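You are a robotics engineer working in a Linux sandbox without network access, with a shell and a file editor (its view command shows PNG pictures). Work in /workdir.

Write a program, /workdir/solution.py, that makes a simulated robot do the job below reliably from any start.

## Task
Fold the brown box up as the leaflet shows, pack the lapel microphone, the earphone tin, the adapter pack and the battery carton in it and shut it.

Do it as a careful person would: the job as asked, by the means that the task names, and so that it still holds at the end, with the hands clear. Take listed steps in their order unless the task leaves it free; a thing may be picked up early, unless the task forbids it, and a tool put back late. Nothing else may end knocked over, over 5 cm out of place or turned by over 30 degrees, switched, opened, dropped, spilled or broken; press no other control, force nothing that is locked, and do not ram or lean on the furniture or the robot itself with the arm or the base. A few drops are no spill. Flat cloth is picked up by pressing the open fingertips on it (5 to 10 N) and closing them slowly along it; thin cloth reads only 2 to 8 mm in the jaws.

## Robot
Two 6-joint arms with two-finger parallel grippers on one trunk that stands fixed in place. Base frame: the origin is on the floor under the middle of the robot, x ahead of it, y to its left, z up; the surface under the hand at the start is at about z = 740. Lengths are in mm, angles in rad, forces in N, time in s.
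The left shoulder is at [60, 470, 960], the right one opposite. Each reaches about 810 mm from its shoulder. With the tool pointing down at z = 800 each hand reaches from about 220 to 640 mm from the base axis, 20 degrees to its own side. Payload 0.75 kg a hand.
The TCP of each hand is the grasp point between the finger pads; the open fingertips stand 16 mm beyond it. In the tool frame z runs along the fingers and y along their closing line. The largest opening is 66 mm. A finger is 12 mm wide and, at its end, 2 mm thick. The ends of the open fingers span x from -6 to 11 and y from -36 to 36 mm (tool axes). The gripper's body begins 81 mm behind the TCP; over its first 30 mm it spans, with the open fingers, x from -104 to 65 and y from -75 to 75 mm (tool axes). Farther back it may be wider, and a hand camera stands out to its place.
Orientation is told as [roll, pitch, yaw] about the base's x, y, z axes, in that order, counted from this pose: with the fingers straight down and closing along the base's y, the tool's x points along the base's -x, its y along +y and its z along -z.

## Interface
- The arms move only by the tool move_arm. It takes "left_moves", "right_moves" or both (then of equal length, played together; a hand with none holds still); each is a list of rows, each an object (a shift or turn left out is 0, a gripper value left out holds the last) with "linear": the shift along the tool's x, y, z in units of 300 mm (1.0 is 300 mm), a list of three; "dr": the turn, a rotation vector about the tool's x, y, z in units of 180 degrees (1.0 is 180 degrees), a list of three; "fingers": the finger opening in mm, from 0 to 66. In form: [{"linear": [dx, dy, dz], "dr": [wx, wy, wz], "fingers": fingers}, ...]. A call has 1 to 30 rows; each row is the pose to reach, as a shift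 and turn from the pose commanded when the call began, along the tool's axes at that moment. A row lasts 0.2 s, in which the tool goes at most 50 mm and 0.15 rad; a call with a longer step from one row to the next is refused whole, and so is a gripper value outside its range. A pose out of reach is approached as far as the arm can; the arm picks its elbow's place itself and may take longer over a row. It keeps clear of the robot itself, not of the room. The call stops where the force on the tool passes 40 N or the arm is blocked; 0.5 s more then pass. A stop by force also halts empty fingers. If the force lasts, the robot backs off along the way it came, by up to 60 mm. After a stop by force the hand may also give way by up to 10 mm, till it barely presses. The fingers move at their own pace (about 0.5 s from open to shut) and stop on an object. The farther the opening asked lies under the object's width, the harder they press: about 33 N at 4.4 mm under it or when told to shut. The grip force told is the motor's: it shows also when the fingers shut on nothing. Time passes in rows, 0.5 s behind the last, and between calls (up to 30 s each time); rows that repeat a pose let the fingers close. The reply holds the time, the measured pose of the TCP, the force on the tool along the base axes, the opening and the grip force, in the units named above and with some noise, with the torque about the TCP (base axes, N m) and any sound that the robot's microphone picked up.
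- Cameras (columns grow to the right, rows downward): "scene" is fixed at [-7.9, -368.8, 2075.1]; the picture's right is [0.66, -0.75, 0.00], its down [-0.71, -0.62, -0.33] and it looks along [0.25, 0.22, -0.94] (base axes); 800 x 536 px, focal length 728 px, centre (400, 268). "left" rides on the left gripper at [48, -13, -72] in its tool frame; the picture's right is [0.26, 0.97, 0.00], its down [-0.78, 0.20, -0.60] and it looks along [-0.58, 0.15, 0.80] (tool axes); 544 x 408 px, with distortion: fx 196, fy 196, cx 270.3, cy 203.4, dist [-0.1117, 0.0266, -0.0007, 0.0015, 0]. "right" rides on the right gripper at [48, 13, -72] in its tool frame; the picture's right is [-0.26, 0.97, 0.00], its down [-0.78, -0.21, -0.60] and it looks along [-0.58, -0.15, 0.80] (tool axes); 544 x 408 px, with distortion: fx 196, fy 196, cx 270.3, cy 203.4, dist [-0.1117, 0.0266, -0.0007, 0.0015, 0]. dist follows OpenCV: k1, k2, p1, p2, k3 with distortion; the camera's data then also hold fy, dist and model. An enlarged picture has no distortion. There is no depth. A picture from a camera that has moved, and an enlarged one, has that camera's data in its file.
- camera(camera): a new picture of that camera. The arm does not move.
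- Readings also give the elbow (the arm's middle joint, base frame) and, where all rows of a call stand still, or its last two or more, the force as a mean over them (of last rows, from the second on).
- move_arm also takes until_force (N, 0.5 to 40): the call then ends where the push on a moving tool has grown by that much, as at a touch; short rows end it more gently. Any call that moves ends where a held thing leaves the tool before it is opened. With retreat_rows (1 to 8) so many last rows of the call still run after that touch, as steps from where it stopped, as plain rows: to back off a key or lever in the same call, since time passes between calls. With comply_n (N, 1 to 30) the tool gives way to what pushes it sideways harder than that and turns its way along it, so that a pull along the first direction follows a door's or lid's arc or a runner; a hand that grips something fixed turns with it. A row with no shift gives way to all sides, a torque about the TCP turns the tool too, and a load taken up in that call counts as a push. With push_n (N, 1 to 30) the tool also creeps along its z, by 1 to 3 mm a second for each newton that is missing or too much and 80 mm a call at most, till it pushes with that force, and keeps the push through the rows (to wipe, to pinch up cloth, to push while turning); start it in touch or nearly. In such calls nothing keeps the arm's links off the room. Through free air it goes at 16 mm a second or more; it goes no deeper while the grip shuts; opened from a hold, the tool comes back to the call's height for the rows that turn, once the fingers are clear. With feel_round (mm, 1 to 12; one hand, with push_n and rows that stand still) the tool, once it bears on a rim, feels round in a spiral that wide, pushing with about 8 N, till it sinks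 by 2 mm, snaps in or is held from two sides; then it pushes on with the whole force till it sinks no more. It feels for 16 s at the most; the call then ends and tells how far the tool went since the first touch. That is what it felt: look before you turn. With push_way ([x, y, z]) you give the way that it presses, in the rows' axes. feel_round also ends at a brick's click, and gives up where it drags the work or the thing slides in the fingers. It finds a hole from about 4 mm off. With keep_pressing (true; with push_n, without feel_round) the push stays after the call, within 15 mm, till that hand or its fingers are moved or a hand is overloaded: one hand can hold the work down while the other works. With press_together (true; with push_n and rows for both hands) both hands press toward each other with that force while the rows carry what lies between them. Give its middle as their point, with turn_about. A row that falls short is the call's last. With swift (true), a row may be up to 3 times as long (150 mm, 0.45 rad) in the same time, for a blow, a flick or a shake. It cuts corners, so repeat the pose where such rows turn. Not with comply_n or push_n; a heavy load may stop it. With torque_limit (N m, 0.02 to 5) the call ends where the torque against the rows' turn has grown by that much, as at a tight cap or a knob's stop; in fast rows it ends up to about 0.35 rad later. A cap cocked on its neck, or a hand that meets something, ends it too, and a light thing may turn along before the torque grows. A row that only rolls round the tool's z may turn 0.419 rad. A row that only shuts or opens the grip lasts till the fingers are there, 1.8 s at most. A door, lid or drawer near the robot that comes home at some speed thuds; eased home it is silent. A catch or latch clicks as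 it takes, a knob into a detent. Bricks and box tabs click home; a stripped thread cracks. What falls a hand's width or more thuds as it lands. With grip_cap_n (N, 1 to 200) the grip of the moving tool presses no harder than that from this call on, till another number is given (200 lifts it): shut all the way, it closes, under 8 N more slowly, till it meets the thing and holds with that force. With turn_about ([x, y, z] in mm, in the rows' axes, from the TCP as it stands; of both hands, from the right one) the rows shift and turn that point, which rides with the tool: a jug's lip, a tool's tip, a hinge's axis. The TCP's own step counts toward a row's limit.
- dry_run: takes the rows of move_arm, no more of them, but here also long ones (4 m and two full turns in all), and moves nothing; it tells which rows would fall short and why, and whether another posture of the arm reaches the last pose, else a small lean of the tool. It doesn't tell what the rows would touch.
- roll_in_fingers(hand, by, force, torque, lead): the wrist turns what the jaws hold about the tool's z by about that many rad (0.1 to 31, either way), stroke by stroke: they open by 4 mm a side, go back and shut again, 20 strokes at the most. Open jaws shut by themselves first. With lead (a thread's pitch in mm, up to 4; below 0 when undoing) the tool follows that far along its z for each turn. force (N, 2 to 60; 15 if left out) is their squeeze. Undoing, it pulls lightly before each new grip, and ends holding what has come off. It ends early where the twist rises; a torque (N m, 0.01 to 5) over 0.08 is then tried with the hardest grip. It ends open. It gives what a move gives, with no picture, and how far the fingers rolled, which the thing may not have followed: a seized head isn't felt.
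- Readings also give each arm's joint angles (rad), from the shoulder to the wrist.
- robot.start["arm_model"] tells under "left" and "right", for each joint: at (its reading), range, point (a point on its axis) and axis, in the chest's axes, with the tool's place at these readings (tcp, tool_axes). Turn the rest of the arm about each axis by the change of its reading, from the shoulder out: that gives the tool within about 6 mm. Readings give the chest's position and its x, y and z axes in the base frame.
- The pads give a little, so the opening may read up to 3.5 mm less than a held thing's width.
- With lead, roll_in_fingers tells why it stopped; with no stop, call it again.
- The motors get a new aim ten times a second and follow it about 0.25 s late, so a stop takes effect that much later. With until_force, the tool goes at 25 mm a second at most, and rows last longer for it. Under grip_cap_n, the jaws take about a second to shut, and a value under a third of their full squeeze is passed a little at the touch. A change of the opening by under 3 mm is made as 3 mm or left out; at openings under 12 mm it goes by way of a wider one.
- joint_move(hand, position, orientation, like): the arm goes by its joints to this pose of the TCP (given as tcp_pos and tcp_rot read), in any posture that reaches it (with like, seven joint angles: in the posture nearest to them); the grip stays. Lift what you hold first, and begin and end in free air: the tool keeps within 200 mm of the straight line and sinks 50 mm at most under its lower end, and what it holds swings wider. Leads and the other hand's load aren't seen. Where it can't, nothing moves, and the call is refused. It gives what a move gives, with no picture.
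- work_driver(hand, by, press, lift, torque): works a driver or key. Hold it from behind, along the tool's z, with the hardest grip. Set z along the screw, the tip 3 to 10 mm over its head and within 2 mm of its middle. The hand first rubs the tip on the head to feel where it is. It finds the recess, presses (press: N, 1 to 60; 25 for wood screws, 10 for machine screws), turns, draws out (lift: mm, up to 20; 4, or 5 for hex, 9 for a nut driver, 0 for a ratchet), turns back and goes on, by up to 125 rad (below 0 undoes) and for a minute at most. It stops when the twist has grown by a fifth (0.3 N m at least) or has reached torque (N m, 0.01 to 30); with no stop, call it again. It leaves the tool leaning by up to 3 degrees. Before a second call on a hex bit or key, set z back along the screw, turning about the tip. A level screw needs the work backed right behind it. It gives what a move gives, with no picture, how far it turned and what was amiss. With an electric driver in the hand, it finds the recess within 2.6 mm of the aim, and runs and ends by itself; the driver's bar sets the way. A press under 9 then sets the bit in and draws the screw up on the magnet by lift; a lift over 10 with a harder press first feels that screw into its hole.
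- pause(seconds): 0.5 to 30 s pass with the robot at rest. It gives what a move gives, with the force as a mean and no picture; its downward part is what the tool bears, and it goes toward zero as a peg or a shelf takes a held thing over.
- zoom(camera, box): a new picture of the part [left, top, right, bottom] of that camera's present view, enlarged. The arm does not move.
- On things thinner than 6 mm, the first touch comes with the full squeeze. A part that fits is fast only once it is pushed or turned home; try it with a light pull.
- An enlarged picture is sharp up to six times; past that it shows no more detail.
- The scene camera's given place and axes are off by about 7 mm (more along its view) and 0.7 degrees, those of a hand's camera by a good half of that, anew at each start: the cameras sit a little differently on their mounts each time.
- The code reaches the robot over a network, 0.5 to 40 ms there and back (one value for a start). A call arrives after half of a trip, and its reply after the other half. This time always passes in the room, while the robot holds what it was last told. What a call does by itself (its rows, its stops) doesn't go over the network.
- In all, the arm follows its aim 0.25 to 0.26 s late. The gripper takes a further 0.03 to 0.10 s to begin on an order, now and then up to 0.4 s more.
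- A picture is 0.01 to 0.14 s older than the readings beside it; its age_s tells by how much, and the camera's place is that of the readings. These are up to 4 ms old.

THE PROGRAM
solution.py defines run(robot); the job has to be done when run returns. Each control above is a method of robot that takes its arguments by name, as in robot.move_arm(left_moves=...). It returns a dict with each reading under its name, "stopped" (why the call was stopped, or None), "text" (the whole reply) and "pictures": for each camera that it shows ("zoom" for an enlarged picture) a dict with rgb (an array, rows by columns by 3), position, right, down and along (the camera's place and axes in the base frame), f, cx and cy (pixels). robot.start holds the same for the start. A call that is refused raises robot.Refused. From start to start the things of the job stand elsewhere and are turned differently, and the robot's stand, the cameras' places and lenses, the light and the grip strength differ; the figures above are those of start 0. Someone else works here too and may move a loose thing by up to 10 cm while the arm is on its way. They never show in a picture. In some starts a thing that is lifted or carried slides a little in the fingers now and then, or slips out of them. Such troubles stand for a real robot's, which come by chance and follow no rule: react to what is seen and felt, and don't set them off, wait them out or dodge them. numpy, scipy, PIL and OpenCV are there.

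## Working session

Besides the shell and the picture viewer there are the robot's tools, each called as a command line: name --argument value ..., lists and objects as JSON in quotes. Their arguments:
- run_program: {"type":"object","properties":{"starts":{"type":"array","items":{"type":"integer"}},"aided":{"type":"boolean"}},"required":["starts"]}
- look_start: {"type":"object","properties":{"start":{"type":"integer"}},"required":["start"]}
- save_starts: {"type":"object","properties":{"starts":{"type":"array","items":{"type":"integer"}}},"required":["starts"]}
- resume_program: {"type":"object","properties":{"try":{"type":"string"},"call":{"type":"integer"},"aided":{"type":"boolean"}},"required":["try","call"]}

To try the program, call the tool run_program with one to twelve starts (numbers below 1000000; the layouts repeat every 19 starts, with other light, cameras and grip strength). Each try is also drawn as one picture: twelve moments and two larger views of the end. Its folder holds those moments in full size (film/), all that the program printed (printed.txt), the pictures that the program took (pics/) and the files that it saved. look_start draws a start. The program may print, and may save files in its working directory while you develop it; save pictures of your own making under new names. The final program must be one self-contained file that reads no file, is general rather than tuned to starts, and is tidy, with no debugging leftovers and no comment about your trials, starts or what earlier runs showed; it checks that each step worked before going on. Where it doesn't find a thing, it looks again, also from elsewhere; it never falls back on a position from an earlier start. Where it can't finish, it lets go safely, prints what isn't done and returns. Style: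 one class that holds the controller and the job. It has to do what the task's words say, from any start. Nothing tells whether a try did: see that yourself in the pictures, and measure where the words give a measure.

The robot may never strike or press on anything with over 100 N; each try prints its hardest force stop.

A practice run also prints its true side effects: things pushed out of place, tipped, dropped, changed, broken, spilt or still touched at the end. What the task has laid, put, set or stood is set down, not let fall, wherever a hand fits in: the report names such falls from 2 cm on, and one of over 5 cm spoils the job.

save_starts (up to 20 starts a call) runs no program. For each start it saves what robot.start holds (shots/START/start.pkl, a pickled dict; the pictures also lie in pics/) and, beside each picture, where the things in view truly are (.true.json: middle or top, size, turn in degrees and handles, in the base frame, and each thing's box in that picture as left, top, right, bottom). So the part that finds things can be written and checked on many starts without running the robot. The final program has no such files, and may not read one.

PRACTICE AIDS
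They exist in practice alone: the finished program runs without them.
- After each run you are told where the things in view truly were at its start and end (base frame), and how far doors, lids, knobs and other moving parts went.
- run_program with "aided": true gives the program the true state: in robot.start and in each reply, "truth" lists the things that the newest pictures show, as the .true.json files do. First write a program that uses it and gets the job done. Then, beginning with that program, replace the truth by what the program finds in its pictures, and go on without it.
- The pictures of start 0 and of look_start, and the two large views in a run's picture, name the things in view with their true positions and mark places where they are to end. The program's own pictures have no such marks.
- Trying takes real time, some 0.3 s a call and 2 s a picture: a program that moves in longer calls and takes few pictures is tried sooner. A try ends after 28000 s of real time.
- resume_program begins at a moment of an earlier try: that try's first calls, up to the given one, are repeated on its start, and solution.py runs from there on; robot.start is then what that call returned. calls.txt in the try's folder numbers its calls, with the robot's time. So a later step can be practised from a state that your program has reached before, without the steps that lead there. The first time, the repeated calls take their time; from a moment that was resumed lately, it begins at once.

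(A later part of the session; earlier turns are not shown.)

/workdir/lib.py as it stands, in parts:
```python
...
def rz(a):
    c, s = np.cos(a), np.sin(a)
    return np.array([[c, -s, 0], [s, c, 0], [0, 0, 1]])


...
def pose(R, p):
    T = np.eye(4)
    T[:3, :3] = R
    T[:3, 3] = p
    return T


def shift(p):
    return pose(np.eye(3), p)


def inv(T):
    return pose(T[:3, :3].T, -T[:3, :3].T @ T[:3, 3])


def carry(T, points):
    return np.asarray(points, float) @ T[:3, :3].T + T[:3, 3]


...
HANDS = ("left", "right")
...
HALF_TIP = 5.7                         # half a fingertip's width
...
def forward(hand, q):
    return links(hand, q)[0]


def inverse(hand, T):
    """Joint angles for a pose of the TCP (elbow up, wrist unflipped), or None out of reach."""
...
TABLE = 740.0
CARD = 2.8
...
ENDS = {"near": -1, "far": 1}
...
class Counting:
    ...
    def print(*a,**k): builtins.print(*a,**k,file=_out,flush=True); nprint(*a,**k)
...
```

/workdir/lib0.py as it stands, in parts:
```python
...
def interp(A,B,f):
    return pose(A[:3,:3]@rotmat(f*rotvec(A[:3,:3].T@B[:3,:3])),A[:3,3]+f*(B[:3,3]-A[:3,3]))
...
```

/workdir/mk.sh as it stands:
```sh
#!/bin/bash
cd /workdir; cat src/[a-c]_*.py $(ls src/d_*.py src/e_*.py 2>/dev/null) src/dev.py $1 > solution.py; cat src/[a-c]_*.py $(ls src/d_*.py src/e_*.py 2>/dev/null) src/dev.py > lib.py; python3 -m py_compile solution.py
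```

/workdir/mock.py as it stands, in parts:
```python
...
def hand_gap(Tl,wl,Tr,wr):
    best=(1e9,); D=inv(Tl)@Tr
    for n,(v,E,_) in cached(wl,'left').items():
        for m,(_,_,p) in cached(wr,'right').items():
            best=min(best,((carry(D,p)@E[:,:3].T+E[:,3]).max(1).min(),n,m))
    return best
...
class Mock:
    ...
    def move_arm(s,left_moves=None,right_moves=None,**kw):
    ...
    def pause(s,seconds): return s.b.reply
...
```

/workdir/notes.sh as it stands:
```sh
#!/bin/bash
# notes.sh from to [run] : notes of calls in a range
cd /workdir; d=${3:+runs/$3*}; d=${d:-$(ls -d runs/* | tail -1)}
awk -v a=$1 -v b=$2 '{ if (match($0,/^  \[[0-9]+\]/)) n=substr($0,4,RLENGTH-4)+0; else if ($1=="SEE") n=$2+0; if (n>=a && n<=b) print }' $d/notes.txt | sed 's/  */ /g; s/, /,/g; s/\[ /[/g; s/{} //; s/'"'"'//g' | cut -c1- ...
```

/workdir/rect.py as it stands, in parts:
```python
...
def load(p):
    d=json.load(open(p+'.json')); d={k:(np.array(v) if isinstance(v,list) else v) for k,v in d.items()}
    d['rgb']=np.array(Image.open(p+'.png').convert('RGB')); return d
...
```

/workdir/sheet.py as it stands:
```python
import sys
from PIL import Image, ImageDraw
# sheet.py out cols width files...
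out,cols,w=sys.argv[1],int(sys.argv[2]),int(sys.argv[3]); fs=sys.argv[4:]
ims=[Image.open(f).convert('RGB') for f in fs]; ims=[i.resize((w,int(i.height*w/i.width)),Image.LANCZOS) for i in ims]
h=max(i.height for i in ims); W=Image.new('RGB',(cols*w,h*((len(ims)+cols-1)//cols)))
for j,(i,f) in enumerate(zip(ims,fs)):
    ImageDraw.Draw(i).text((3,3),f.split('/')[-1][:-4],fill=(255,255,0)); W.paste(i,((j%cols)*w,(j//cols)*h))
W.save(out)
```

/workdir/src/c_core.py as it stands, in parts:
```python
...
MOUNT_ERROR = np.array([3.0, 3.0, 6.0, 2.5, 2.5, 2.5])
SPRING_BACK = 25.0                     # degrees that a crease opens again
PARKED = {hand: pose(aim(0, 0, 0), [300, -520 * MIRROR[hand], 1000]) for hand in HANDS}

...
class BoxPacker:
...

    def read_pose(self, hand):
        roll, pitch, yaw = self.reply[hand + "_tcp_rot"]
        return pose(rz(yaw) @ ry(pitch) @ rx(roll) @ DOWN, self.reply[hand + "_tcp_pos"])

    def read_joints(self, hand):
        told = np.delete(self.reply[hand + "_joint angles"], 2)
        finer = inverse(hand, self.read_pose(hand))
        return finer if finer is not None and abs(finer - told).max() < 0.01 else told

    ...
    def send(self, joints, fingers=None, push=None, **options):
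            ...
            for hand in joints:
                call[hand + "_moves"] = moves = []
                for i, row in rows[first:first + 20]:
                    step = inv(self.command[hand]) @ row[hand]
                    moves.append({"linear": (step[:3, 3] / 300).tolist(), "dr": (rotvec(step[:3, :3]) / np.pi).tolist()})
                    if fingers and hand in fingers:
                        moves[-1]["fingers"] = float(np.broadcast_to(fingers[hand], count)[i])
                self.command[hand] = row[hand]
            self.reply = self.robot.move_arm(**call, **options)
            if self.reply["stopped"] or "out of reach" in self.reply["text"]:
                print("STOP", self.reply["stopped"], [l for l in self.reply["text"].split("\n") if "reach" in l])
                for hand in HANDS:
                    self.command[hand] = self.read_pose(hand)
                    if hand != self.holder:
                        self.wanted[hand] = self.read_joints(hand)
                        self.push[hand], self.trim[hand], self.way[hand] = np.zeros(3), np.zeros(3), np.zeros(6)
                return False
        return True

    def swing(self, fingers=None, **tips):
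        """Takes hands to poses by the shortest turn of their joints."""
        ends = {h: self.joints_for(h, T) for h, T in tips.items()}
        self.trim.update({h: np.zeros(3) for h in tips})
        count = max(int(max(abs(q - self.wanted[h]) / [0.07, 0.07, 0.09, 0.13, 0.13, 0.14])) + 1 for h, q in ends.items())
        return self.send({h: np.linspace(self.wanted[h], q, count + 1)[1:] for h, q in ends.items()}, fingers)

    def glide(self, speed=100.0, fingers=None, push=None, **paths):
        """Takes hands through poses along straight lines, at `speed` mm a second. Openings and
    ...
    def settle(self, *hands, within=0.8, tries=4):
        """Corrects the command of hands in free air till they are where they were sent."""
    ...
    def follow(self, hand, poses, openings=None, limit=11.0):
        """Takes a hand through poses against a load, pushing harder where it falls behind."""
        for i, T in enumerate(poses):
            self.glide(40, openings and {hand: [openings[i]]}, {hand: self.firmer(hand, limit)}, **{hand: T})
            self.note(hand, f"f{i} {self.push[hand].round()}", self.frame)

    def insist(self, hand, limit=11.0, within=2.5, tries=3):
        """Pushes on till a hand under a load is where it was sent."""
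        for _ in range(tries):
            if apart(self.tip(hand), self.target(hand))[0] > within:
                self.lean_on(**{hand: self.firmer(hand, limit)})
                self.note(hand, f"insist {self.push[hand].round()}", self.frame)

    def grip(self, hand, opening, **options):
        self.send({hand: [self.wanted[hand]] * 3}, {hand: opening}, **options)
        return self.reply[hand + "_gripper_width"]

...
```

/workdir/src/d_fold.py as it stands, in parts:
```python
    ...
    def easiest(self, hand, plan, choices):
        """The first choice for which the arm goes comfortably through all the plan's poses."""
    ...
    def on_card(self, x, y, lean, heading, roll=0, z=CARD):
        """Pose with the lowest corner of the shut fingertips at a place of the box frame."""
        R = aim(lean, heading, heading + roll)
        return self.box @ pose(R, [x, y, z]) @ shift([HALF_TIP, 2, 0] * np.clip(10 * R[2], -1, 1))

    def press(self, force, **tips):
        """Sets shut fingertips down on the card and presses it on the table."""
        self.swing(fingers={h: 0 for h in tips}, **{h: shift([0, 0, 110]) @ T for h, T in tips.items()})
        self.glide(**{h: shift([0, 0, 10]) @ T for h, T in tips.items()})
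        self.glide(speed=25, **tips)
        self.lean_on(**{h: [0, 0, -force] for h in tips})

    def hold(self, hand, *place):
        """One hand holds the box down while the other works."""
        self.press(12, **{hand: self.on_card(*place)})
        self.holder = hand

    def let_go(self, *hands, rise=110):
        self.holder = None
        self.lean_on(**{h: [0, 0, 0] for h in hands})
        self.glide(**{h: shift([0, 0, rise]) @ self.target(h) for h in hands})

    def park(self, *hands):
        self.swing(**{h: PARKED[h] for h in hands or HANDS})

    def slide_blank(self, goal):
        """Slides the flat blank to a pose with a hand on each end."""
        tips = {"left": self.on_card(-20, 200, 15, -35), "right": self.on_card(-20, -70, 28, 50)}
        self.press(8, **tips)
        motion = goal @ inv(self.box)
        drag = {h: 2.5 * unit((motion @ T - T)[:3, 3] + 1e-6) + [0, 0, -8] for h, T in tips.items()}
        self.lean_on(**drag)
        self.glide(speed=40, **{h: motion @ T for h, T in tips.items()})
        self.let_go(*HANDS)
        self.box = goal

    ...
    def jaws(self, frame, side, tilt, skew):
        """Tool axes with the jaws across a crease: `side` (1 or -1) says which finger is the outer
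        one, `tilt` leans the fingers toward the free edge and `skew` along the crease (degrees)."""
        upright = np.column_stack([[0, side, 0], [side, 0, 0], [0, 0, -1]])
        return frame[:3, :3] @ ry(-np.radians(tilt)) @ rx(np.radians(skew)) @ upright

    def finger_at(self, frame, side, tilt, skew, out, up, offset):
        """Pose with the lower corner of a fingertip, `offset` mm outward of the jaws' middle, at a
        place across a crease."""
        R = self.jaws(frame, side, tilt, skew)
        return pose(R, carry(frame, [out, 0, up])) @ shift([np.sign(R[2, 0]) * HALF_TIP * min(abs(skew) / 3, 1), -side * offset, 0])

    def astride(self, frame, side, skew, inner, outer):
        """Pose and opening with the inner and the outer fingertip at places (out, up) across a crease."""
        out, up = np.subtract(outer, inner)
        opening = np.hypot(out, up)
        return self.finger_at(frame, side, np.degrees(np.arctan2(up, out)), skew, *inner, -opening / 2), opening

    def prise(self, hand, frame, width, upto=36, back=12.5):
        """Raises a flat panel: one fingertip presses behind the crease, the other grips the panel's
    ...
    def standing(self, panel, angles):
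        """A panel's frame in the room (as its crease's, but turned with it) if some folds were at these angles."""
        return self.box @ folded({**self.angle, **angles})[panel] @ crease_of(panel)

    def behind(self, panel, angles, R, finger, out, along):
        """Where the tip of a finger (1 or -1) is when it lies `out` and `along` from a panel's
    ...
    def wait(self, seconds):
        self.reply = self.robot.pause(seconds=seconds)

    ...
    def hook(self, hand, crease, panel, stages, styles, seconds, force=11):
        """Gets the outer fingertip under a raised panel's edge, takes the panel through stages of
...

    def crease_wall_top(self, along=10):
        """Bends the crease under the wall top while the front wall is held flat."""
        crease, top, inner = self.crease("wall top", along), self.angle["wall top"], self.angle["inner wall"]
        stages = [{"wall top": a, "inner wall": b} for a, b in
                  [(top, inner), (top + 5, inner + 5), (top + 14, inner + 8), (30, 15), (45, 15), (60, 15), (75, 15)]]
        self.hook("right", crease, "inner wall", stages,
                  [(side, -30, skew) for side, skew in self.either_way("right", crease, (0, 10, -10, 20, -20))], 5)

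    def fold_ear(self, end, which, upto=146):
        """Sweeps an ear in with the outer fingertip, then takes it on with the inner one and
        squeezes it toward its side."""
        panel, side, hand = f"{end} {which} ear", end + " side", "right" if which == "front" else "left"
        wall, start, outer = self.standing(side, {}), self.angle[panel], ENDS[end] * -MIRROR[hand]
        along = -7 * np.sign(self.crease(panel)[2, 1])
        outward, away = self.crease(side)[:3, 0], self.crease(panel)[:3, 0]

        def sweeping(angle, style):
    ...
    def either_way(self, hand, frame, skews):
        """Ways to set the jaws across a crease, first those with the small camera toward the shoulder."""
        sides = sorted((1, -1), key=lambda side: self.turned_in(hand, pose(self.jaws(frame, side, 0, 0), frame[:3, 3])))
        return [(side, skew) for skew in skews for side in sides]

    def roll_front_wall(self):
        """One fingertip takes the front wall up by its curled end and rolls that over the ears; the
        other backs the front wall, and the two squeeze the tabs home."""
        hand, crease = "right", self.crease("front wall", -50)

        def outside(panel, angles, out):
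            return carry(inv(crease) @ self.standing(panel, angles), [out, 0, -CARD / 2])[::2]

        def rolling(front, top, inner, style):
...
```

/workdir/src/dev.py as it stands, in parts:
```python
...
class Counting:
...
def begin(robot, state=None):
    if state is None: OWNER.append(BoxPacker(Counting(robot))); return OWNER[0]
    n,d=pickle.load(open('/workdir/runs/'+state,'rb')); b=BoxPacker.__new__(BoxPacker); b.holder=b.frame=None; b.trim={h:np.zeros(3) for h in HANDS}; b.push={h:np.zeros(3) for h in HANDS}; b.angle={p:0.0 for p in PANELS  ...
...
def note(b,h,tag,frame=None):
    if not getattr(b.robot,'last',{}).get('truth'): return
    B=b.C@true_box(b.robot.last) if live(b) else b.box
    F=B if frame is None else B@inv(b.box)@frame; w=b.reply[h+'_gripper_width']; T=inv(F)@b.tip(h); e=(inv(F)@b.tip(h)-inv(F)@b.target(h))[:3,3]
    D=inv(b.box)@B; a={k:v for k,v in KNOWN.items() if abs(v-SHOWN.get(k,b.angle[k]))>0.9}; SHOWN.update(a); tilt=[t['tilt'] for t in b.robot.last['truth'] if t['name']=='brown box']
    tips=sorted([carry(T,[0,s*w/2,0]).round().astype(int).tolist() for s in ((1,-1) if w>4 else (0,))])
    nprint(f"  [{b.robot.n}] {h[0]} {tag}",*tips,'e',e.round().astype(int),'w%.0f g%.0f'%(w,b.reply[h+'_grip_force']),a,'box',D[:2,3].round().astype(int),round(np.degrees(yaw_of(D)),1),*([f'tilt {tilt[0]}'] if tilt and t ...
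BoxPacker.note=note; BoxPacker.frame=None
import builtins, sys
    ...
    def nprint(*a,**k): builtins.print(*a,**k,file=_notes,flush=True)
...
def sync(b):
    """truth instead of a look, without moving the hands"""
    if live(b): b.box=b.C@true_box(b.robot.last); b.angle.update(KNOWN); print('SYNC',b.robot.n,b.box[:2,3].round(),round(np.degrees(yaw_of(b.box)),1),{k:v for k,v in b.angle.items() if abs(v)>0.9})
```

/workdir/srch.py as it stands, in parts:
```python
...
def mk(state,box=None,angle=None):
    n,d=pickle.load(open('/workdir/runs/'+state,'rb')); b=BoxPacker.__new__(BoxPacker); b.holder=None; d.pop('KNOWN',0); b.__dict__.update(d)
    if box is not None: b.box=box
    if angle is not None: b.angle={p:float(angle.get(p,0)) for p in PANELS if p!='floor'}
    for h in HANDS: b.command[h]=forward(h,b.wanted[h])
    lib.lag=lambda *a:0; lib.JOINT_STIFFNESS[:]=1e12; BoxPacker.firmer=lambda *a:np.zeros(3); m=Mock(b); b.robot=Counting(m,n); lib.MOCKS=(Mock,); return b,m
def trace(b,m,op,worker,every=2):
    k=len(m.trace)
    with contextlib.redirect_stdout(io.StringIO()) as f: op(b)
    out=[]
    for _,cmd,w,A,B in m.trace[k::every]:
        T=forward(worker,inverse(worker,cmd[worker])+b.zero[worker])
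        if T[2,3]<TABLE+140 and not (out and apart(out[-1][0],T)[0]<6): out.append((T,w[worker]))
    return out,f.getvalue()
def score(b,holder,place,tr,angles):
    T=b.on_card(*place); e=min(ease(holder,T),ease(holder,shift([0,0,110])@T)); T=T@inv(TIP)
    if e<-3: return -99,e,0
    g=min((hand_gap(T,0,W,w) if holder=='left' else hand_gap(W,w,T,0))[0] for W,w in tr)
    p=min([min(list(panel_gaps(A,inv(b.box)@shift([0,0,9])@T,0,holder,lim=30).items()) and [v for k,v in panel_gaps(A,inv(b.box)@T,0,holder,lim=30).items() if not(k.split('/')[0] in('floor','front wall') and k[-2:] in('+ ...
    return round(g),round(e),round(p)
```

```bash
cd /workdir; python3 - <<'EOF'
s=open('src/d_fold.py').read()
a=s.index("    def crease_wall_top"); b=s.index("    def fold_ear")
s=s[:a]+s[b:]
a=s.index("    def roll_front_wall")
s=s[:a]+'''    def raise_front_wall(self):
        """Takes the front wall up against the ears by its raised edge, then pushes on close above
        the wall top, so that the crease under that gives and not the one over it."""
        hand, crease = "right", self.crease("front wall", -40)
        rest = np.array([self.angle[p] for p in FRONT])
        rising = [(rest + [a, b, b], out) for a, b, out in
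                  [(0, 0, 40), (3, 2, 38), (10, 4, 35), (22, 6, 31), (42, 6, 22), (66, 6, 13), (90, 6, 9)]]
        bending = [((90, top, 22), 9) for top in (20, 40, 60, 80)]

        def pushing(stage, out, style):
            side, tilt, skew = style
            R = self.jaws(crease, side, tilt, skew)
            tip = self.behind("inner wall", dict(zip(FRONT, stage)), R, side, out, -40)
            return pose(R, np.maximum(tip, [-np.inf, -np.inf, TABLE + 1 + HALF_TIP * abs(R[2, 0])])) @ shift([0, -33 * side, 0])

        styles = [(side, tilt, skew) for tilt in (-40, -34) for side, skew in self.either_way(hand, crease, (0, 10, -10, 20))]
        style = self.easiest(hand, lambda k: [pushing(*stage, k) for stage in rising + bending], styles)
        poses = [pushing(*stage, style) for stage in rising + bending]
        beside = shift(14 * crease[:3, 0]) @ poses[0]
        self.swing(fingers={hand: 66}, **{hand: shift([0, 0, 60]) @ beside})
        self.glide(**{hand: shift([0, 0, 5]) @ beside})
        self.glide(speed=15, **{hand: beside})
        self.settle(hand, tries=2)
        self.frame = crease
        self.note(hand, "beside", crease)
        self.follow(hand, poses[:len(rising)])
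        self.follow(hand, poses[len(rising):], limit=24)
        self.insist(hand, 24, 2.0)
        self.wait(6)
        self.note(hand, "held", crease)
        self.glide(speed=60, push={hand: [0, 0, 0]}, **{hand: [shift([0, 0, 15] + 15 * crease[:3, 0]) @ poses[-1], shift([0, 0, 25] + 70 * crease[:3, 0]) @ poses[-1]]})
        self.note(hand, "back", crease)
        self.angle.update(zip(FRONT, (51, 43, 13)))

    def roll_front_wall(self):
        """One fingertip rolls the inner wall over the ears while the other backs the front wall;
        then the two take a low hold and squeeze the tabs over their slots."""
        hand, crease = "right", self.crease("front wall", -50)

        def outside(panel, angles, out):
            return carry(inv(crease) @ self.standing(panel, angles), [out, 0, -CARD / 2])[::2]

        def rolling(front, top, inner, style):
            """The hand's pose and opening."""
            side, skew = style
            angles, curl = dict(zip(FRONT, (front, top, inner))), top + inner
            if curl >= 90 and front > 70:
                return self.astride(crease, side, skew, outside("inner wall", angles, np.interp(curl, [90, 180], [35, 31])),
                                    outside("front wall", angles, np.interp(curl, [90, 180], [30, 18])))
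            R = self.jaws(crease, side, -38, skew)
            return pose(R, self.behind("inner wall", angles, R, -side, 33, -50)) @ shift([0, side * 25, 0]), 50

        rest = np.array([self.angle[p] for p in FRONT])
        stages = [rest] + [np.maximum(rest, stage) for stage in ROLL if sum(stage) > rest.sum() + 8]
        style = self.easiest(hand, lambda k: [rolling(*stage, k)[0] for stage in stages], self.either_way(hand, crease, (10, 5, 0, 15, -10, 20, -20)))
        poses, openings = zip(*[rolling(*stage, style) for stage in stages])
        beside = shift(12 * crease[:3, 0]) @ poses[0]
        self.swing(fingers={hand: openings[0]}, **{hand: shift(20 * crease[:3, 0] + [0, 0, 40]) @ beside})
        self.glide(**{hand: beside})
        self.note(hand, "before", crease)
        self.frame = crease
        self.follow(hand, poses, openings)
        low, openings = zip(*[self.astride(crease, style[0], 18, (-w, 4), (1.4, 4)) for w in (27, 20, 14, 8)])
        self.glide(speed=30, fingers={hand: 28}, push={hand: [0, 0, 0]}, **{hand: shift([0, 0, 18]) @ low[0]})
        self.follow(hand, [low[0]])
        self.follow(hand, low[1:], openings[1:])
        self.grip(hand, 0)
        self.note(hand, "shut", crease)
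        for lift in (4, 8, 11):
            if self.reply[hand + "_gripper_width"] > 9.5:
                self.glide(speed=15, **{hand: shift([0, 0, lift]) @ low[-1]})
                self.note(hand, f"up {lift}", crease)
        for tilt in (0, 6, 12):
            if "click" not in self.sounds:
                self.glide(speed=15, **{hand: shift([0, 0, -2]) @ self.finger_at(crease, style[0], tilt, 18, -3.3, 4, 0)})
                self.note(hand, f"down {tilt}", crease)
        self.wait(5)
        self.note(hand, "held", crease)
        self.grip(hand, 50)
        self.note(hand, "open", crease)
        self.glide(push={hand: [0, 0, 0]}, **{hand: shift([0, 0, 90]) @ low[-1]})
'''
open('src/d_fold.py','w').write(s)
s=open('src/c_core.py').read()
s=s.replace('SPRING_BACK = 25.0                     # degrees that a crease opens again\n','''FRONT = ("front wall", "wall top", "inner wall")
ROLL = [(62, 55, 16), (72, 66, 18), (78, 78, 20), (82, 90, 30), (84, 90, 45), (86, 90, 60), (88, 90, 75)]
''')
s=s.replace("        self.holder = None\n        self.box = None","        self.holder = None\n        self.sounds = \"\"\n        self.box = None")
s=s.replace("            self.reply = self.robot.move_arm(**call, **options)\n","            self.take(self.robot.move_arm(**call, **options))\n")
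s=s.replace("    def read_pose(self, hand):","    def take(self, reply):\n        self.reply = reply\n        self.sounds += str(reply.get(\"heard\", \"\"))\n\n    def read_pose(self, hand):")
open('src/c_core.py','w').write(s)
s=open('src/d_fold.py').read()
s=s.replace("self.reply = self.robot.pause(seconds=seconds)","self.take(self.robot.pause(seconds=seconds))")
s=s.replace('''    def hold(self, hand, *place):
        """One hand holds the box down while the other works."""
        self.press(12,''','''    def hold(self, hand, *place, force=12):
        """One hand holds the box down while the other works."""
        self.press(force,''')
open('src/d_fold.py','w').write(s)
s=open('src/dev.py').read()
s=s.replace("BoxPacker.note=note;","BoxPacker.sounds=''; BoxPacker.note=note;")
open('src/dev.py','w').write(s)
EOF
cat > e13.py <<'EOF'
def run(robot):
    b=begin(robot,'030_start14/state_244.pkl')
    b.hold('left',-10,48,35,-82,force=16)
    b.raise_front_wall(); sync(b)
    b.roll_front_wall()
    b.let_go('left')
    b.park(); b.see('wall')
EOF
./mk.sh e13.py; python3 mock.py e13.py
```

```text
RESUME 030_start14 244
  easiest right (-1, -40, 0) 19.4
  easiest right (-1, 10) 7.0
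MOCK {'right lim': (8.7, 39), 'r inner wall/rail': (-3.2, 36)}
```

resume_program --try "030_start14" --call 244 --aided true

```text
start 14: the program ran to its end; ended at 546 s after 52 calls; force stops 1, the hardest at 42 N; side effects: none; picture: runs/037_start14/film.png
truly, at the start (base frame, mm): brown box middle [427.0, 28.0, 741.0], turned -6.0 degrees; lapel microphone middle [560.0, -266.0, 754.0], turned -80.0 degrees; brown box inside top [427.0, 30.0, 743.0], turned -6.0 degrees; earphone tin middle [480.0, -276.0, 754.0], turned -83.0 degrees; adapter pack middle [405.0, -284.0, 754.0], turned -86.0 degrees; battery carton middle [339.0, -292.0, 753.0], turned -79.0 degrees; goods tray middle [453.0, -279.0, 745.0], turned -83.0 degrees; brown box left side middle [307.0, 42.0, 741.0], turned to 0.0 degrees (shut 90.0, open 0.0); brown box left front ear middle [294.0, -75.0, 741.0], turned to -0.0 degrees (shut 90.0, open 0.0); brown box front wall middle [414.0, -87.0, 741.0], turned to -0.0 degrees (shut 90.0, open 0.0); brown box inner wall middle [408.0, -142.0, 741.0], turned to 0.0 degrees (shut 90.0, open 0.0); brown box wall top middle [411.0, -115.0, 741.0], turned to -0.0 degrees (shut 90.0, open 0.0); brown box left back ear middle [320.0, 157.0, 741.0], turned to 0.0 degrees (shut 90.0, open 0.0); brown box back wall middle [440.0, 144.0, 741.0], turned to -0.0 degrees (shut 90.0, open 0.0); brown box right side middle [548.0, 14.0, 741.0], turned to 0.0 degrees (shut 90.0, open 0.0); brown box right front ear middle [534.0, -102.0, 741.0], turned to -0.0 degrees (shut 90.0, open 0.0)
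truly, at the end (base frame, mm): brown box middle [438.0, 91.0, 741.0], turned 4.0 degrees; lapel microphone middle [560.0, -266.0, 754.0], turned -80.0 degrees; brown box inside top [437.0, 93.0, 743.0], turned 4.0 degrees; earphone tin middle [480.0, -276.0, 754.0], turned -83.0 degrees; adapter pack middle [405.0, -284.0, 754.0], turned -86.0 degrees; battery carton middle [339.0, -292.0, 753.0], turned -79.0 degrees; brown box lid flap middle [415.0, 424.0, 742.0], turned to 0.3 degrees (shut 90.0, open 0.0); brown box left lid wing middle [311.0, 314.0, 742.0], turned to 0.5 degrees (shut 90.0, open 0.0); brown box lid middle [422.0, 318.0, 742.0], turned to -0.2 degrees (shut 90.0, open 0.0); goods tray middle [453.0, -279.0, 745.0], turned -83.0 degrees; brown box right lid wing middle [533.0, 329.0, 742.0], turned to 0.3 degrees (shut 90.0, open 0.0); brown box left back ear middle [363.0, 176.0, 766.0], turned to 86.8 degrees (shut 90.0, open 0.0); brown box back wall middle [430.0, 207.0, 742.0], turned to 0.2 degrees (shut 90.0, open 0.0)
truly, parts that move: brown box left side turns from 90 (shut) to 0 (open) degrees: 0 at the start, 0 to 90.3 on the way, 89.9 at the end; brown box left front ear turns from 90 (shut) to 0 (open) degrees: -0 at the start, -0 to 104.1 on the way, 89.6 at the end; brown box front wall turns from 90 (shut) to 0 (open) degrees: -0 at the start, -0 to 91.4 on the way, 89.5 at the end; brown box inner wall turns from 90 (shut) to 0 (open) degrees: 0 at the start, 0 to 109.4 on the way, 98.8 at the end; brown box wall top turns from 90 (shut) to 0 (open) degrees: -0 at the start, -0 to 98 on the way, 80.3 at the end; brown box left back ear turns from 90 (shut) to 0 (open) degrees: 0 at the start, 0 to 87 on the way, 86.8 at the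 end; brown box back wall turns from 90 (shut) to 0 (open) degrees: -0 at the start, -0 to 0.3 on the way, 0.2 at the end; brown box right side turns from 90 (shut) to 0 (open) degrees: 0 at the start, 0 to 90.1 on the way, 90 at the end
```

```bash
cd /workdir; ./notes.sh 0 400
```

```text
 easiest right (-1,-40,0) 19.4
 [253] r beside [60,3,45] [111,2,3] e [1 3 2] w66 g0 box [0 0] 0.0
 [254] r f0 [-1. 0. -1.] [48,1,42] [98,0,0] e [2 1 -1] w66 g0 box [0 0] 0.0
 [255] r f1 [-1. 1. -1.] [46,1,47] [97,1,5] e [3 1 -3] w66 g1 {front wall: 2.2,inner wall: 10.0} box [0 0] 0.0
 [256] r f2 [-2. 1. 1.] [39,-1,63] [90,-1,21] e [1 0 -1] w66 g1 {front wall: 8.1,wall top: 5.2,inner wall: 14.0} box [0 0] 0.1
 [257] r f3 [-2. 2. 2.] [25,0,82] [76,-1,40] e [1 0 -1] w66 g1 {front wall: 17.4,wall top: 9.7,inner wall: 18.6} box [0 0] 0.1
 [258] r f4 [-2. 1. 3.] [3,2,100] [53,1,58] e [1 2 1] w66 g1 {front wall: 38.6,wall top: 8.5,inner wall: 17.3} box [0 0] 0.1
 [259] r f5 [-3. 2. 2.] [-27,2,110] [23,1,68] e [-1 2 3] w66 g0 {far side: 88.5,front wall: 65.4,wall top: 7.0,far front ear: 87.5,inner wall: 15.1} box [0 0] 0.1
 [260] r f6 [-3. 1. 1.] [-55,-4,107] [-5,-4,64] e [-2 -4 0] w66 g0 {front wall: 90.6,wall top: 6.0,near front ear: 90.3,far front ear: 90.1,inner wall: 12.5} box [0 0] 0.1
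 [261] r f0 [-2. 1. 1.] [-56,1,106] [-6,1,64] e [2 1 1] w66 g0 {wall top: 8.6,inner wall: 13.4} box [0 0] 0.1
 [262] r f1 [-2. 3. -0.] [-60,3,105] [-9,2,62] e [3 3 2] w66 g1 {wall top: 17.0,near front ear: 103.9,far front ear: 111.6,inner wall: 17.6} box [0 0] 0.1
 [263] r f2 [-1. 5. -2.] [-64,3,102] [-14,2,60] e [1 3 3] w66 g1 {wall top: 38.6} box [1 0] 0.1
 [264] r f3 [-1. 7. -4.] [-66,2,98] [-16,1,56] e [0 3 5] w66 g0 {wall top: 58.7} box [1 0] 0.1
 [265] r insist [-1. 8. -6.] [-68,1,97] [-18,1,55] e [-2 2 4] w66 g0 {wall top: 65.7} box [1 0] 0.1
 [266] r insist [-2. 6. -7.] [-68,2,96] [-18,1,54] e [-2 2 3] w65 g0 box [1 0] 0.1
 [267] r insist [-3. 4. -7.] [-68,1,96] [-18,1,54] e [-2 2 3] w65 g0 {wall top: 66.9} box [1 0] 0.1
 [268] r held [-68,1,96] [-18,1,54] e [-2 2 2] w65 g0 {wall top: 69.1,far front ear: 107.6} box [1 0] -0.0
 [269] r back [4,-1,116] [55,-1,75] e [1 0 -2] w66 g0 {front wall: 52.2,wall top: 38.8,near front ear: 86.6,far front ear: 85.9,inner wall: 10.3} box [1 0] -0.0
SYNC 269 [433. 89.] 3.7 {front wall: 52.2,wall top: 38.8,inner wall: 10.3,near side: 85.4,near front ear: 86.6,near back ear: 87.0,far side: 88.0,far front ear: 85.9,far back ear: 87.5}
 easiest right (-1,10) 7.1
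 [271] r before [40,2,78] [79,2,48] e [1 2 0] w50 g0 box [0 0] -0.0
 [272] r f0 [-1. -1. 1.] [27,1,79] [66,1,48] e [0 1 0] w50 g0 box [0 0] -0.0
 [273] r f1 [-1. -1. 1.] [1,3,75] [41,2,45] e [2 2 0] w50 g0 {front wall: 68.8,wall top: 44.7,far front ear: 87.6} box [0 0] -0.0
 [274] r f2 [-2. -0. 1.] [-18,3,70] [21,2,39] e [1 3 3] w50 g0 {front wall: 81.2,wall top: 51.4,near front ear: 88.4,far front ear: 88.8,inner wall: 12.5} box [0 0] -0.0
 [275] r f3 [-1. 1. -2.] [-32,3,57] [6,3,31] e [-2 -3 2] w46 g1 {front wall: 90.2,wall top: 65.3,near front ear: 94.8,far front ear: 90.6,inner wall: 16.7} box [0 0] -0.0
 [276] r f4 [0. 2. -3.] [-35,4,40] [2,4,27] e [-3 -1 1] w39 g0 {near side: 89.3,wall top: 90.5,inner wall: 20.0} box [0 0] -0.0
STOP stopped in row 3 (right hand): the held thing left the tool; the commanded pose is now the measured one []
 [277] r f5 [0. 0. 0.] [-31,5,33] [0,5,27] e [0 0 0] w32 g2 {near side: 90.3,far side: 90.0,wall top: 97.7,near front ear: 92.1,far front ear: 89.6,inner wall: 27.9} box [0 0] -0.0
 [278] r f6 [0. 0. 0.] [-27,5,31] [0,5,29] e [-4 0 7] w27 g3 {inner wall: 38.0} box [1 0] -0.0
STOP stopped in row 2 (right hand): the held thing left the tool; the commanded pose is now the measured one []
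 [279] r f7 [0. 0. 0.] [-17,5,29] [0,5,29] e [0 0 0] w17 g24 {near front ear: 90.8,inner wall: 58.3} box [1 1] 0.1
 [281] r f0 [1. 1. -4.] [-28,6,9] [0,6,8] e [-2 2 3] w28 g1 box [1 1] 0.3
 [282] r f0 [-0. -0. -4.] [-23,6,8] [0,6,8] e [-3 1 2] w24 g14 {front wall: 88.8,wall top: 92.2,near front ear: 89.5,inner wall: 68.7} box [1 1] -0.0
 [283] r f1 [-2. -2. -4.] [-18,6,9] [0,6,8] e [-3 1 3] w18 g17 {wall top: 79.1,inner wall: 88.6} box [1 0] 0.1
 [284] r f2 [-3. -4. -4.] [-10,6,9] [0,6,9] e [-2 1 3] w10 g12 {front wall: 89.8,wall top: 69.7,inner wall: 108.5} box [1 0] -0.0
 [285] r shut [-8,6,9] [0,6,9] e [-1 1 3] w8 g22 {wall top: 70.7,inner wall: 109.4} box [1 0] -0.2
 [286] r down 0 [-8,6,9] [0,6,9] e [-1 1 5] w8 g23 box [1 0] -0.2
 [287] r down 6 [-8,6,8] [1,6,9] e [-1 1 5] w9 g24 {wall top: 78.2,inner wall: 102.3} box [1 0] -0.2
SOUND 288 heard: click,click [heard]
 [288] r down 12 [-8,6,7] [3,5,9] e [1 1 4] w12 g26 {wall top: 80.4,inner wall: 100.1} box [1 0] -0.2 heard: click,click
 [289] r held [-9,6,7] [3,6,9] e [0 1 4] w12 g26 box [1 0] -0.2
STOP None ["right hand out of reach,approached as far as the arm can: row 1 (row 1: the arm cant take that pose from this posture; short by 0.0 mm and 0.052 rad)"]
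 [290] r open [-27,7,4] [22,5,13] e [0 0 0] w50 g0 {inner wall: 98.8} box [1 0] -0.2
STOP stopped in row 5 (left hand): the force on the tool passed its limit at 42 N (the readings are from after the stop); the commanded pose is now the measured one []
SEE 296 wall [435. 91.] 3.5 {front wall: 89.5,wall top: 80.3,inner wall: 98.8,near side: 89.9,near front ear: 89.6,near back ear: 86.8,far side: 90.0,far front ear: 89.6,far back ear: 87.4}
```

```bash
cd /workdir; tail -8 runs/037_start14/calls.txt; ls runs/037_start14/film; python3 - <<'EOF'
import pickle
from lib import *
n,d=pickle.load(open('runs/037_start14/state_296.pkl','rb'))
print(d['reply']['text'][:300])
EOF
python3 sheet.py tmp/a.png 3 520 runs/037_start14/film/0[3-8]*.png
```

```text
289 535.0 s pause
290 536.3 s move_arm
291 538.3 s move_arm
292 539.4 s move_arm
293 541.1 s move_arm
294 545.5 s move_arm
295 545.6 s camera
296 545.6 s zoom
00_468s.png
01_468s.png
02_493s.png
03_493s.png
04_493s.png
05_519s.png
06_519s.png
07_546s.png
08_546s.png
09_546s.png
10_546s.png
11_546s.png
t: 545.5
left_tcp_pos: [300.8, 515.2, 1013.4]
left_tcp_rot: [-0.056, -0.028, -0.002]
left_wrist_force: [6.7, 1.2, 1.0]
left_moment: [-0.02, -0.25, 0.01]
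left_gripper_width: 0.0
left_grip_force: 0.0
left_joint angles: [-0.236, -0.374, 0.0, 2.107, 0.061, 1.396, -0.248]
left_elbow: [7.0, 457.1, 1260.9]
```

View /workdir/tmp/a.png

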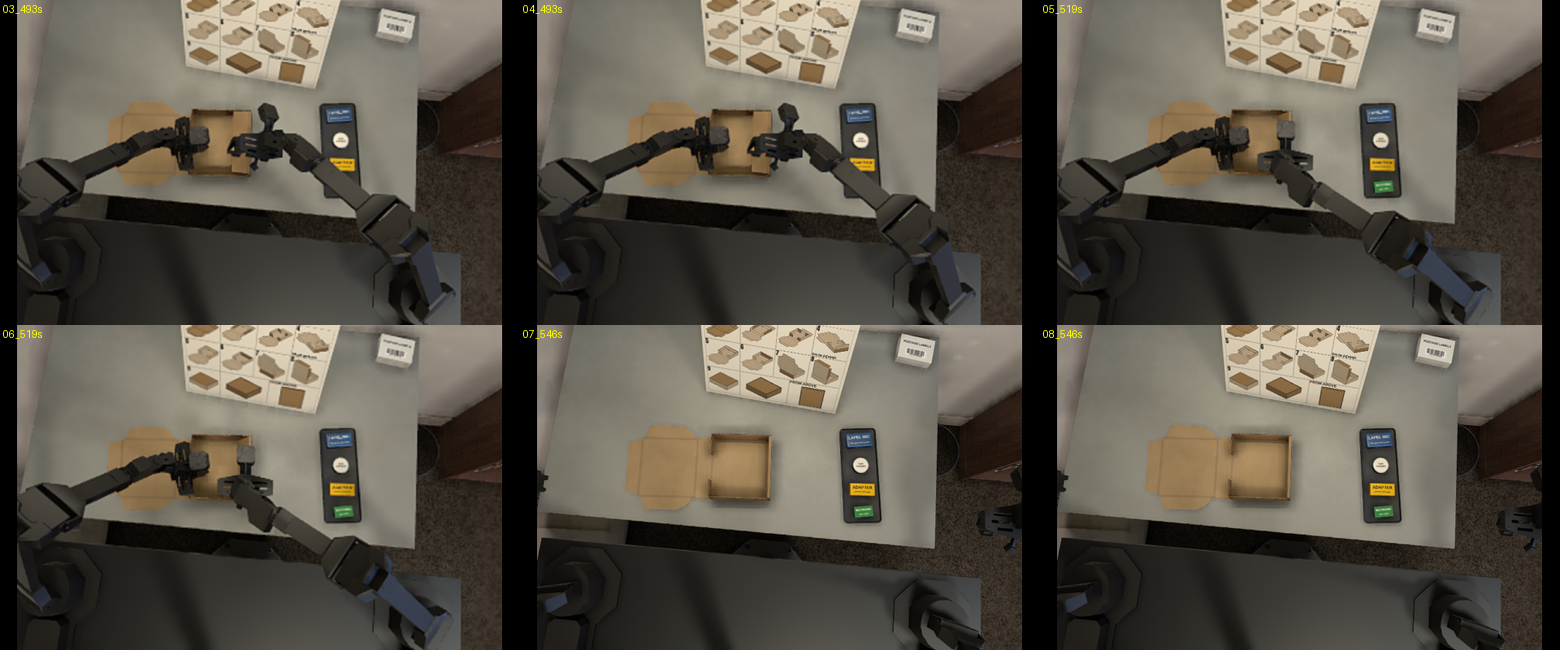

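```bash
cd /workdir; python3 - <<'EOF'
s=open('src/c_core.py').read()
s=s.replace('''                print("STOP", self.reply["stopped"], [l for l in self.reply["text"].split("\\n") if "reach" in l])
''','''                self.stop_note()
''')
open('src/c_core.py','w').write(s)
s=open('src/dev.py').read()
s+='''
def stop_note(b):
    r=b.reply; why=r['stopped'] or [l for l in r['text'].split('\\n') if 'reach' in l]
    if 'left the tool' in str(why): nprint('  slip',b.robot.n); return
    print('STOP',b.robot.n,str(why)[:170],*[(h,np.degrees(b.read_joints(h)).round().astype(int).tolist(),r[h+'_wrist_force'],carry(inv(b.box),b.tip(h)[:3,3]).round().tolist()) for h in HANDS])
BoxPacker.stop_note=stop_note
'''
open('src/dev.py','w').write(s)
EOF
./mk.sh e13.py; cat > an12.py <<'EOF'
from srch import *
b,m=mk('030_start14/state_244.pkl')
b.hold('left',-10,48,35,-82,force=16); b.raise_front_wall(); b.roll_front_wall(); b.let_go('left')
for k,cmd,w,A,B in m.trace[-40::2]:
    T={h:forward(h,inverse(h,cmd[h])+b.zero[h]) for h in HANDS}
    print(k,[np.degrees(inverse(h,cmd[h])).round() for h in HANDS],hand_gap(T['left'],w['left'],T['right'],w['right']))
EOF
python3 an12.py
```

```text
  easiest right (-1, -40, 0) 19.4
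  easiest right (-1, 10) 7.0
30 [array([  32.,   36.,  108.,   72.,   25., -108.]), array([ 59.,  54.,  58., -14.,  61.,  62.])] (np.float64(34.34256967662938), 'd405', 'rail')
30 [array([  32.,   36.,  108.,   72.,   25., -108.]), array([ 61.,  52.,  63., -19.,  55.,  68.])] (np.float64(35.275770094656224), 'd405', 'rail')
31 [array([  32.,   36.,  108.,   72.,   25., -108.]), array([ 61.,  53.,  63., -19.,  54.,  68.])] (np.float64(38.835963240163345), 'd405', 'rail')
32 [array([  32.,   36.,  108.,   72.,   25., -108.]), array([ 61.,  53.,  65., -20.,  53.,  69.])] (np.float64(45.188203674250744), 'd405', 'rail')
34 [array([  32.,   36.,  108.,   72.,   25., -108.]), array([ 60.,  52.,  67., -20.,  51.,  69.])] (np.float64(49.44426563681987), 'd405', 'rail')
35 [array([  32.,   36.,  108.,   72.,   25., -108.]), array([ 60.,  52.,  67., -20.,  51.,  69.])] (np.float64(49.44426563681987), 'd405', 'rail')
36 [array([  32.,   36.,  108.,   72.,   25., -108.]), array([ 60.,  52.,  67., -20.,  51.,  69.])] (np.float64(50.839827604780396), 'd405', 'rail')
37 [array([  32.,   36.,  108.,   72.,   25., -108.]), array([ 61.,  54.,  64., -21.,  55.,  69.])] (np.float64(49.656184016734414), 'd405', 'rail')
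37 [array([  32.,   36.,  108.,   72.,   25., -108.]), array([ 61.,  55.,  61., -22.,  59.,  68.])] (np.float64(47.51126581431788), 'd405', 'body')
38 [array([  32.,   36.,  108.,   72.,   25., -108.]), array([ 62.,  57.,  57., -22.,  62.,  68.])] (np.float64(44.65679595539655), 'd405', 'body')
38 [array([  32.,   36.,  108.,   72.,   25., -108.]), array([ 62.,  59.,  53., -23.,  66.,  67.])] (np.float64(43.37732024692373), 'rail', 'rail')
38 [array([  32.,   36.,  108.,   72.,   25., -108.]), array([ 63.,  61.,  49., -24.,  70.,  66.])] (np.float64(39.498627983665585), 'd405', 'd405')
39 [array([  32.,   36.,  108.,   72.,   25., -108.]), array([ 63.,  61.,  49., -24.,  70.,  66.])] (np.float64(39.498627983665585), 'd405', 'd405')
40 [array([  32.,   36.,  108.,   72.,   25., -108.]), array([ 62.,  57.,  53., -23.,  68.,  66.])] (np.float64(38.03299960418613), 'd405', 'rail')
40 [array([  32.,   36.,  108.,   72.,   25., -108.]), array([ 61.,  50.,  60., -20.,  64.,  66.])] (np.float64(27.002133465729656), 'd405', 'rail')
40 [array([  32.,   36.,  108.,   72.,   25., -108.]), array([ 60.,  44.,  64., -18.,  62.,  65.])] (np.float64(35.99361029155148), 'd405', 'rail')
41 [array([  32.,   36.,  108.,   72.,   25., -108.]), array([ 60.,  44.,  64., -18.,  62.,  65.])] (np.float64(35.99360788100623), 'd405', 'rail')
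42 [array([  32.,   33.,  109.,   68.,   26., -103.]), array([ 60.,  44.,  64., -18.,  62.,  65.])] (np.float64(29.30351982801656), 'd405', 'rail')
42 [array([ 32.,  28., 109.,  59.,  29., -93.]), array([ 60.,  44.,  64., -18.,  62.,  65.])] (np.float64(32.265456738897484), 'd405', 'rail')
42 [array([ 32.,  23., 108.,  52.,  32., -85.]), array([ 60.,  44.,  64., -18.,  62.,  65.])] (np.float64(50.6072363605511), 'd405', 'rail')
```

```bash
cd /workdir; python3 - <<'EOF'
s=open('src/d_fold.py').read()
s=s.replace('''self.on_card(-20, -70, 28, 50)}''','''self.on_card(0, -20, 32, 65)}''').replace('''"left": self.on_card(-20, 200, 15, -35)''','''"left": self.on_card(0, 230, 12, -35)''')
open('src/d_fold.py','w').write(s)
EOF
cat > an12.py <<'EOF'
from srch import *
for bx,by in ((430,-85),(463,-70),(380,-85)):
  B=pose(rz(0),[bx,by,740]); A={'near side':90,'far side':90,'front wall':90,'wall top':80,'inner wall':99,'near front ear':90,'far front ear':90,'near back ear':87,'far back ear':87}
  b,m=mk('037_start14/state_296.pkl',B,A); b.park()
  def fold(b,panel,along,styles,upto=152):
    start=16; b.angle[panel]=16
    stages = [{panel: a} for a in (start, start + 10, *np.arange(upto, start + 18, -16)[::-1])]
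    b.hook("left", b.crease(panel, along), panel, stages, styles, 8, 22); b.angle[panel]=90
  def ops(b):
    for end,s in ENDS.items():
        b.prise('left',b.crease(end+' wing',55*s),41.3,upto=40)
    b.prise('left',b.crease('flap',0),41.5,upto=40)
    for end,s in ENDS.items(): fold(b,end+' wing',55*s,[(s, tilt, -s * skew) for tilt in (-24, -18, -12, -6, 0) for skew in (10, 20, 30, 40)])
    fold(b,'flap',0,[(side,-24,skew) for side,skew in b.either_way('left',b.crease('flap'),(0,10,-10,20,-20))])
  tr,txt=trace(b,m,ops,'left',3); print(txt)
  for y in (170,190,210):
    for lean,head,roll in ((35,82,0),(42,82,0),(46,75,0),(42,65,0)):
        print((0,y,lean,head),score(b,'right',(0,y,lean,head,roll),tr,[A]),end='; ')
    print()
EOF
./mk.sh e13.py; python3 an12.py
```

```text
  easiest left (-1, 0, 0) 20.3
  easiest left (1, 0, 0) 5.6
  easiest left (1, 0, 0) 16.4
  easiest left (-1, -12, 10) 0.9
  easiest left (1, -24, -40) 0.4
  easiest left (1, -24, 0) 22.2

(0, 170, 35, 82) (-10, 2, 0); (0, 170, 42, 82) (-2, 4, 1); (0, 170, 46, 75) (6, 5, -4); (0, 170, 42, 65) (-5, 1, -11); 
(0, 190, 35, 82) (-13, -3, 1); (0, 190, 42, 82) (-12, 0, 0); (0, 190, 46, 75) (-10, 3, -9); (0, 190, 42, 65) (-13, 4, -3); 
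(0, 210, 35, 82) (-99, np.float64(-15.81768019117768), 0); (0, 210, 42, 82) (-99, np.float64(-3.862102313528469), 0); (0, 210, 46, 75) (-16, 0, 0); (0, 210, 42, 65) (-19, 0, 0); 
  easiest left (-1, 0, 0) 19.4
  easiest left (1, -10, -10) 3.1
  easiest left (1, 0, 0) 13.7
  easiest left (-1, -12, 10) 2.3
  easiest left (1, -12, -30) 1.5
  easiest left (1, -24, 0) 25.4

(0, 170, 35, 82) (-99, np.float64(-17.13127628687804), 0); (0, 170, 42, 82) (-99, np.float64(-4.39403761715746), 0); (0, 170, 46, 75) (6, -1, -4); (0, 170, 42, 65) (-5, 0, -11); 
(0, 190, 35, 82) (-99, np.float64(-36.144172360000226), 0); (0, 190, 42, 82) (-99, np.float64(-11.585980095324468), 0); (0, 190, 46, 75) (-99, np.float64(-4.740743906405036), 0); (0, 190, 42, 65) (-99, np.float64(-4.349595199936847), 0); 
(0, 210, 35, 82) (-99, np.float64(-36.29914941097974), 0); (0, 210, 42, 82) (-99, np.float64(-36.10251034533203), 0); (0, 210, 46, 75) (-99, np.float64(-10.51058595573976), 0); (0, 210, 42, 65) (-99, np.float64(-12.61410262144654), 0); 
  easiest left (-1, 0, 0) 16.7
  easiest left (1, 0, 0) 11.2
  easiest left (1, 0, 0) 21.8
  easiest left (-1, -6, 10) 1.7
  easiest left (1, -24, -10) 4.3
  easiest left (1, -24, 0) 16.6

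(0, 170, 35, 82) (-11, 8, 0); (0, 170, 42, 82) (-2, 8, 1); (0, 170, 46, 75) (6, 0, -4); (0, 170, 42, 65) (-99, np.float64(-5.377944434087071), 0); 
(0, 190, 35, 82) (-17, 5, 1); (0, 190, 42, 82) (-12, 7, 0); (0, 190, 46, 75) (-10, 0, -9); (0, 190, 42, 65) (-13, -3, -3); 
(0, 210, 35, 82) (-22, 1, 0); (0, 210, 42, 82) (-15, 3, 0); (0, 210, 46, 75) (-16, 1, 0); (0, 210, 42, 65) (-19, 1, 0); 
```

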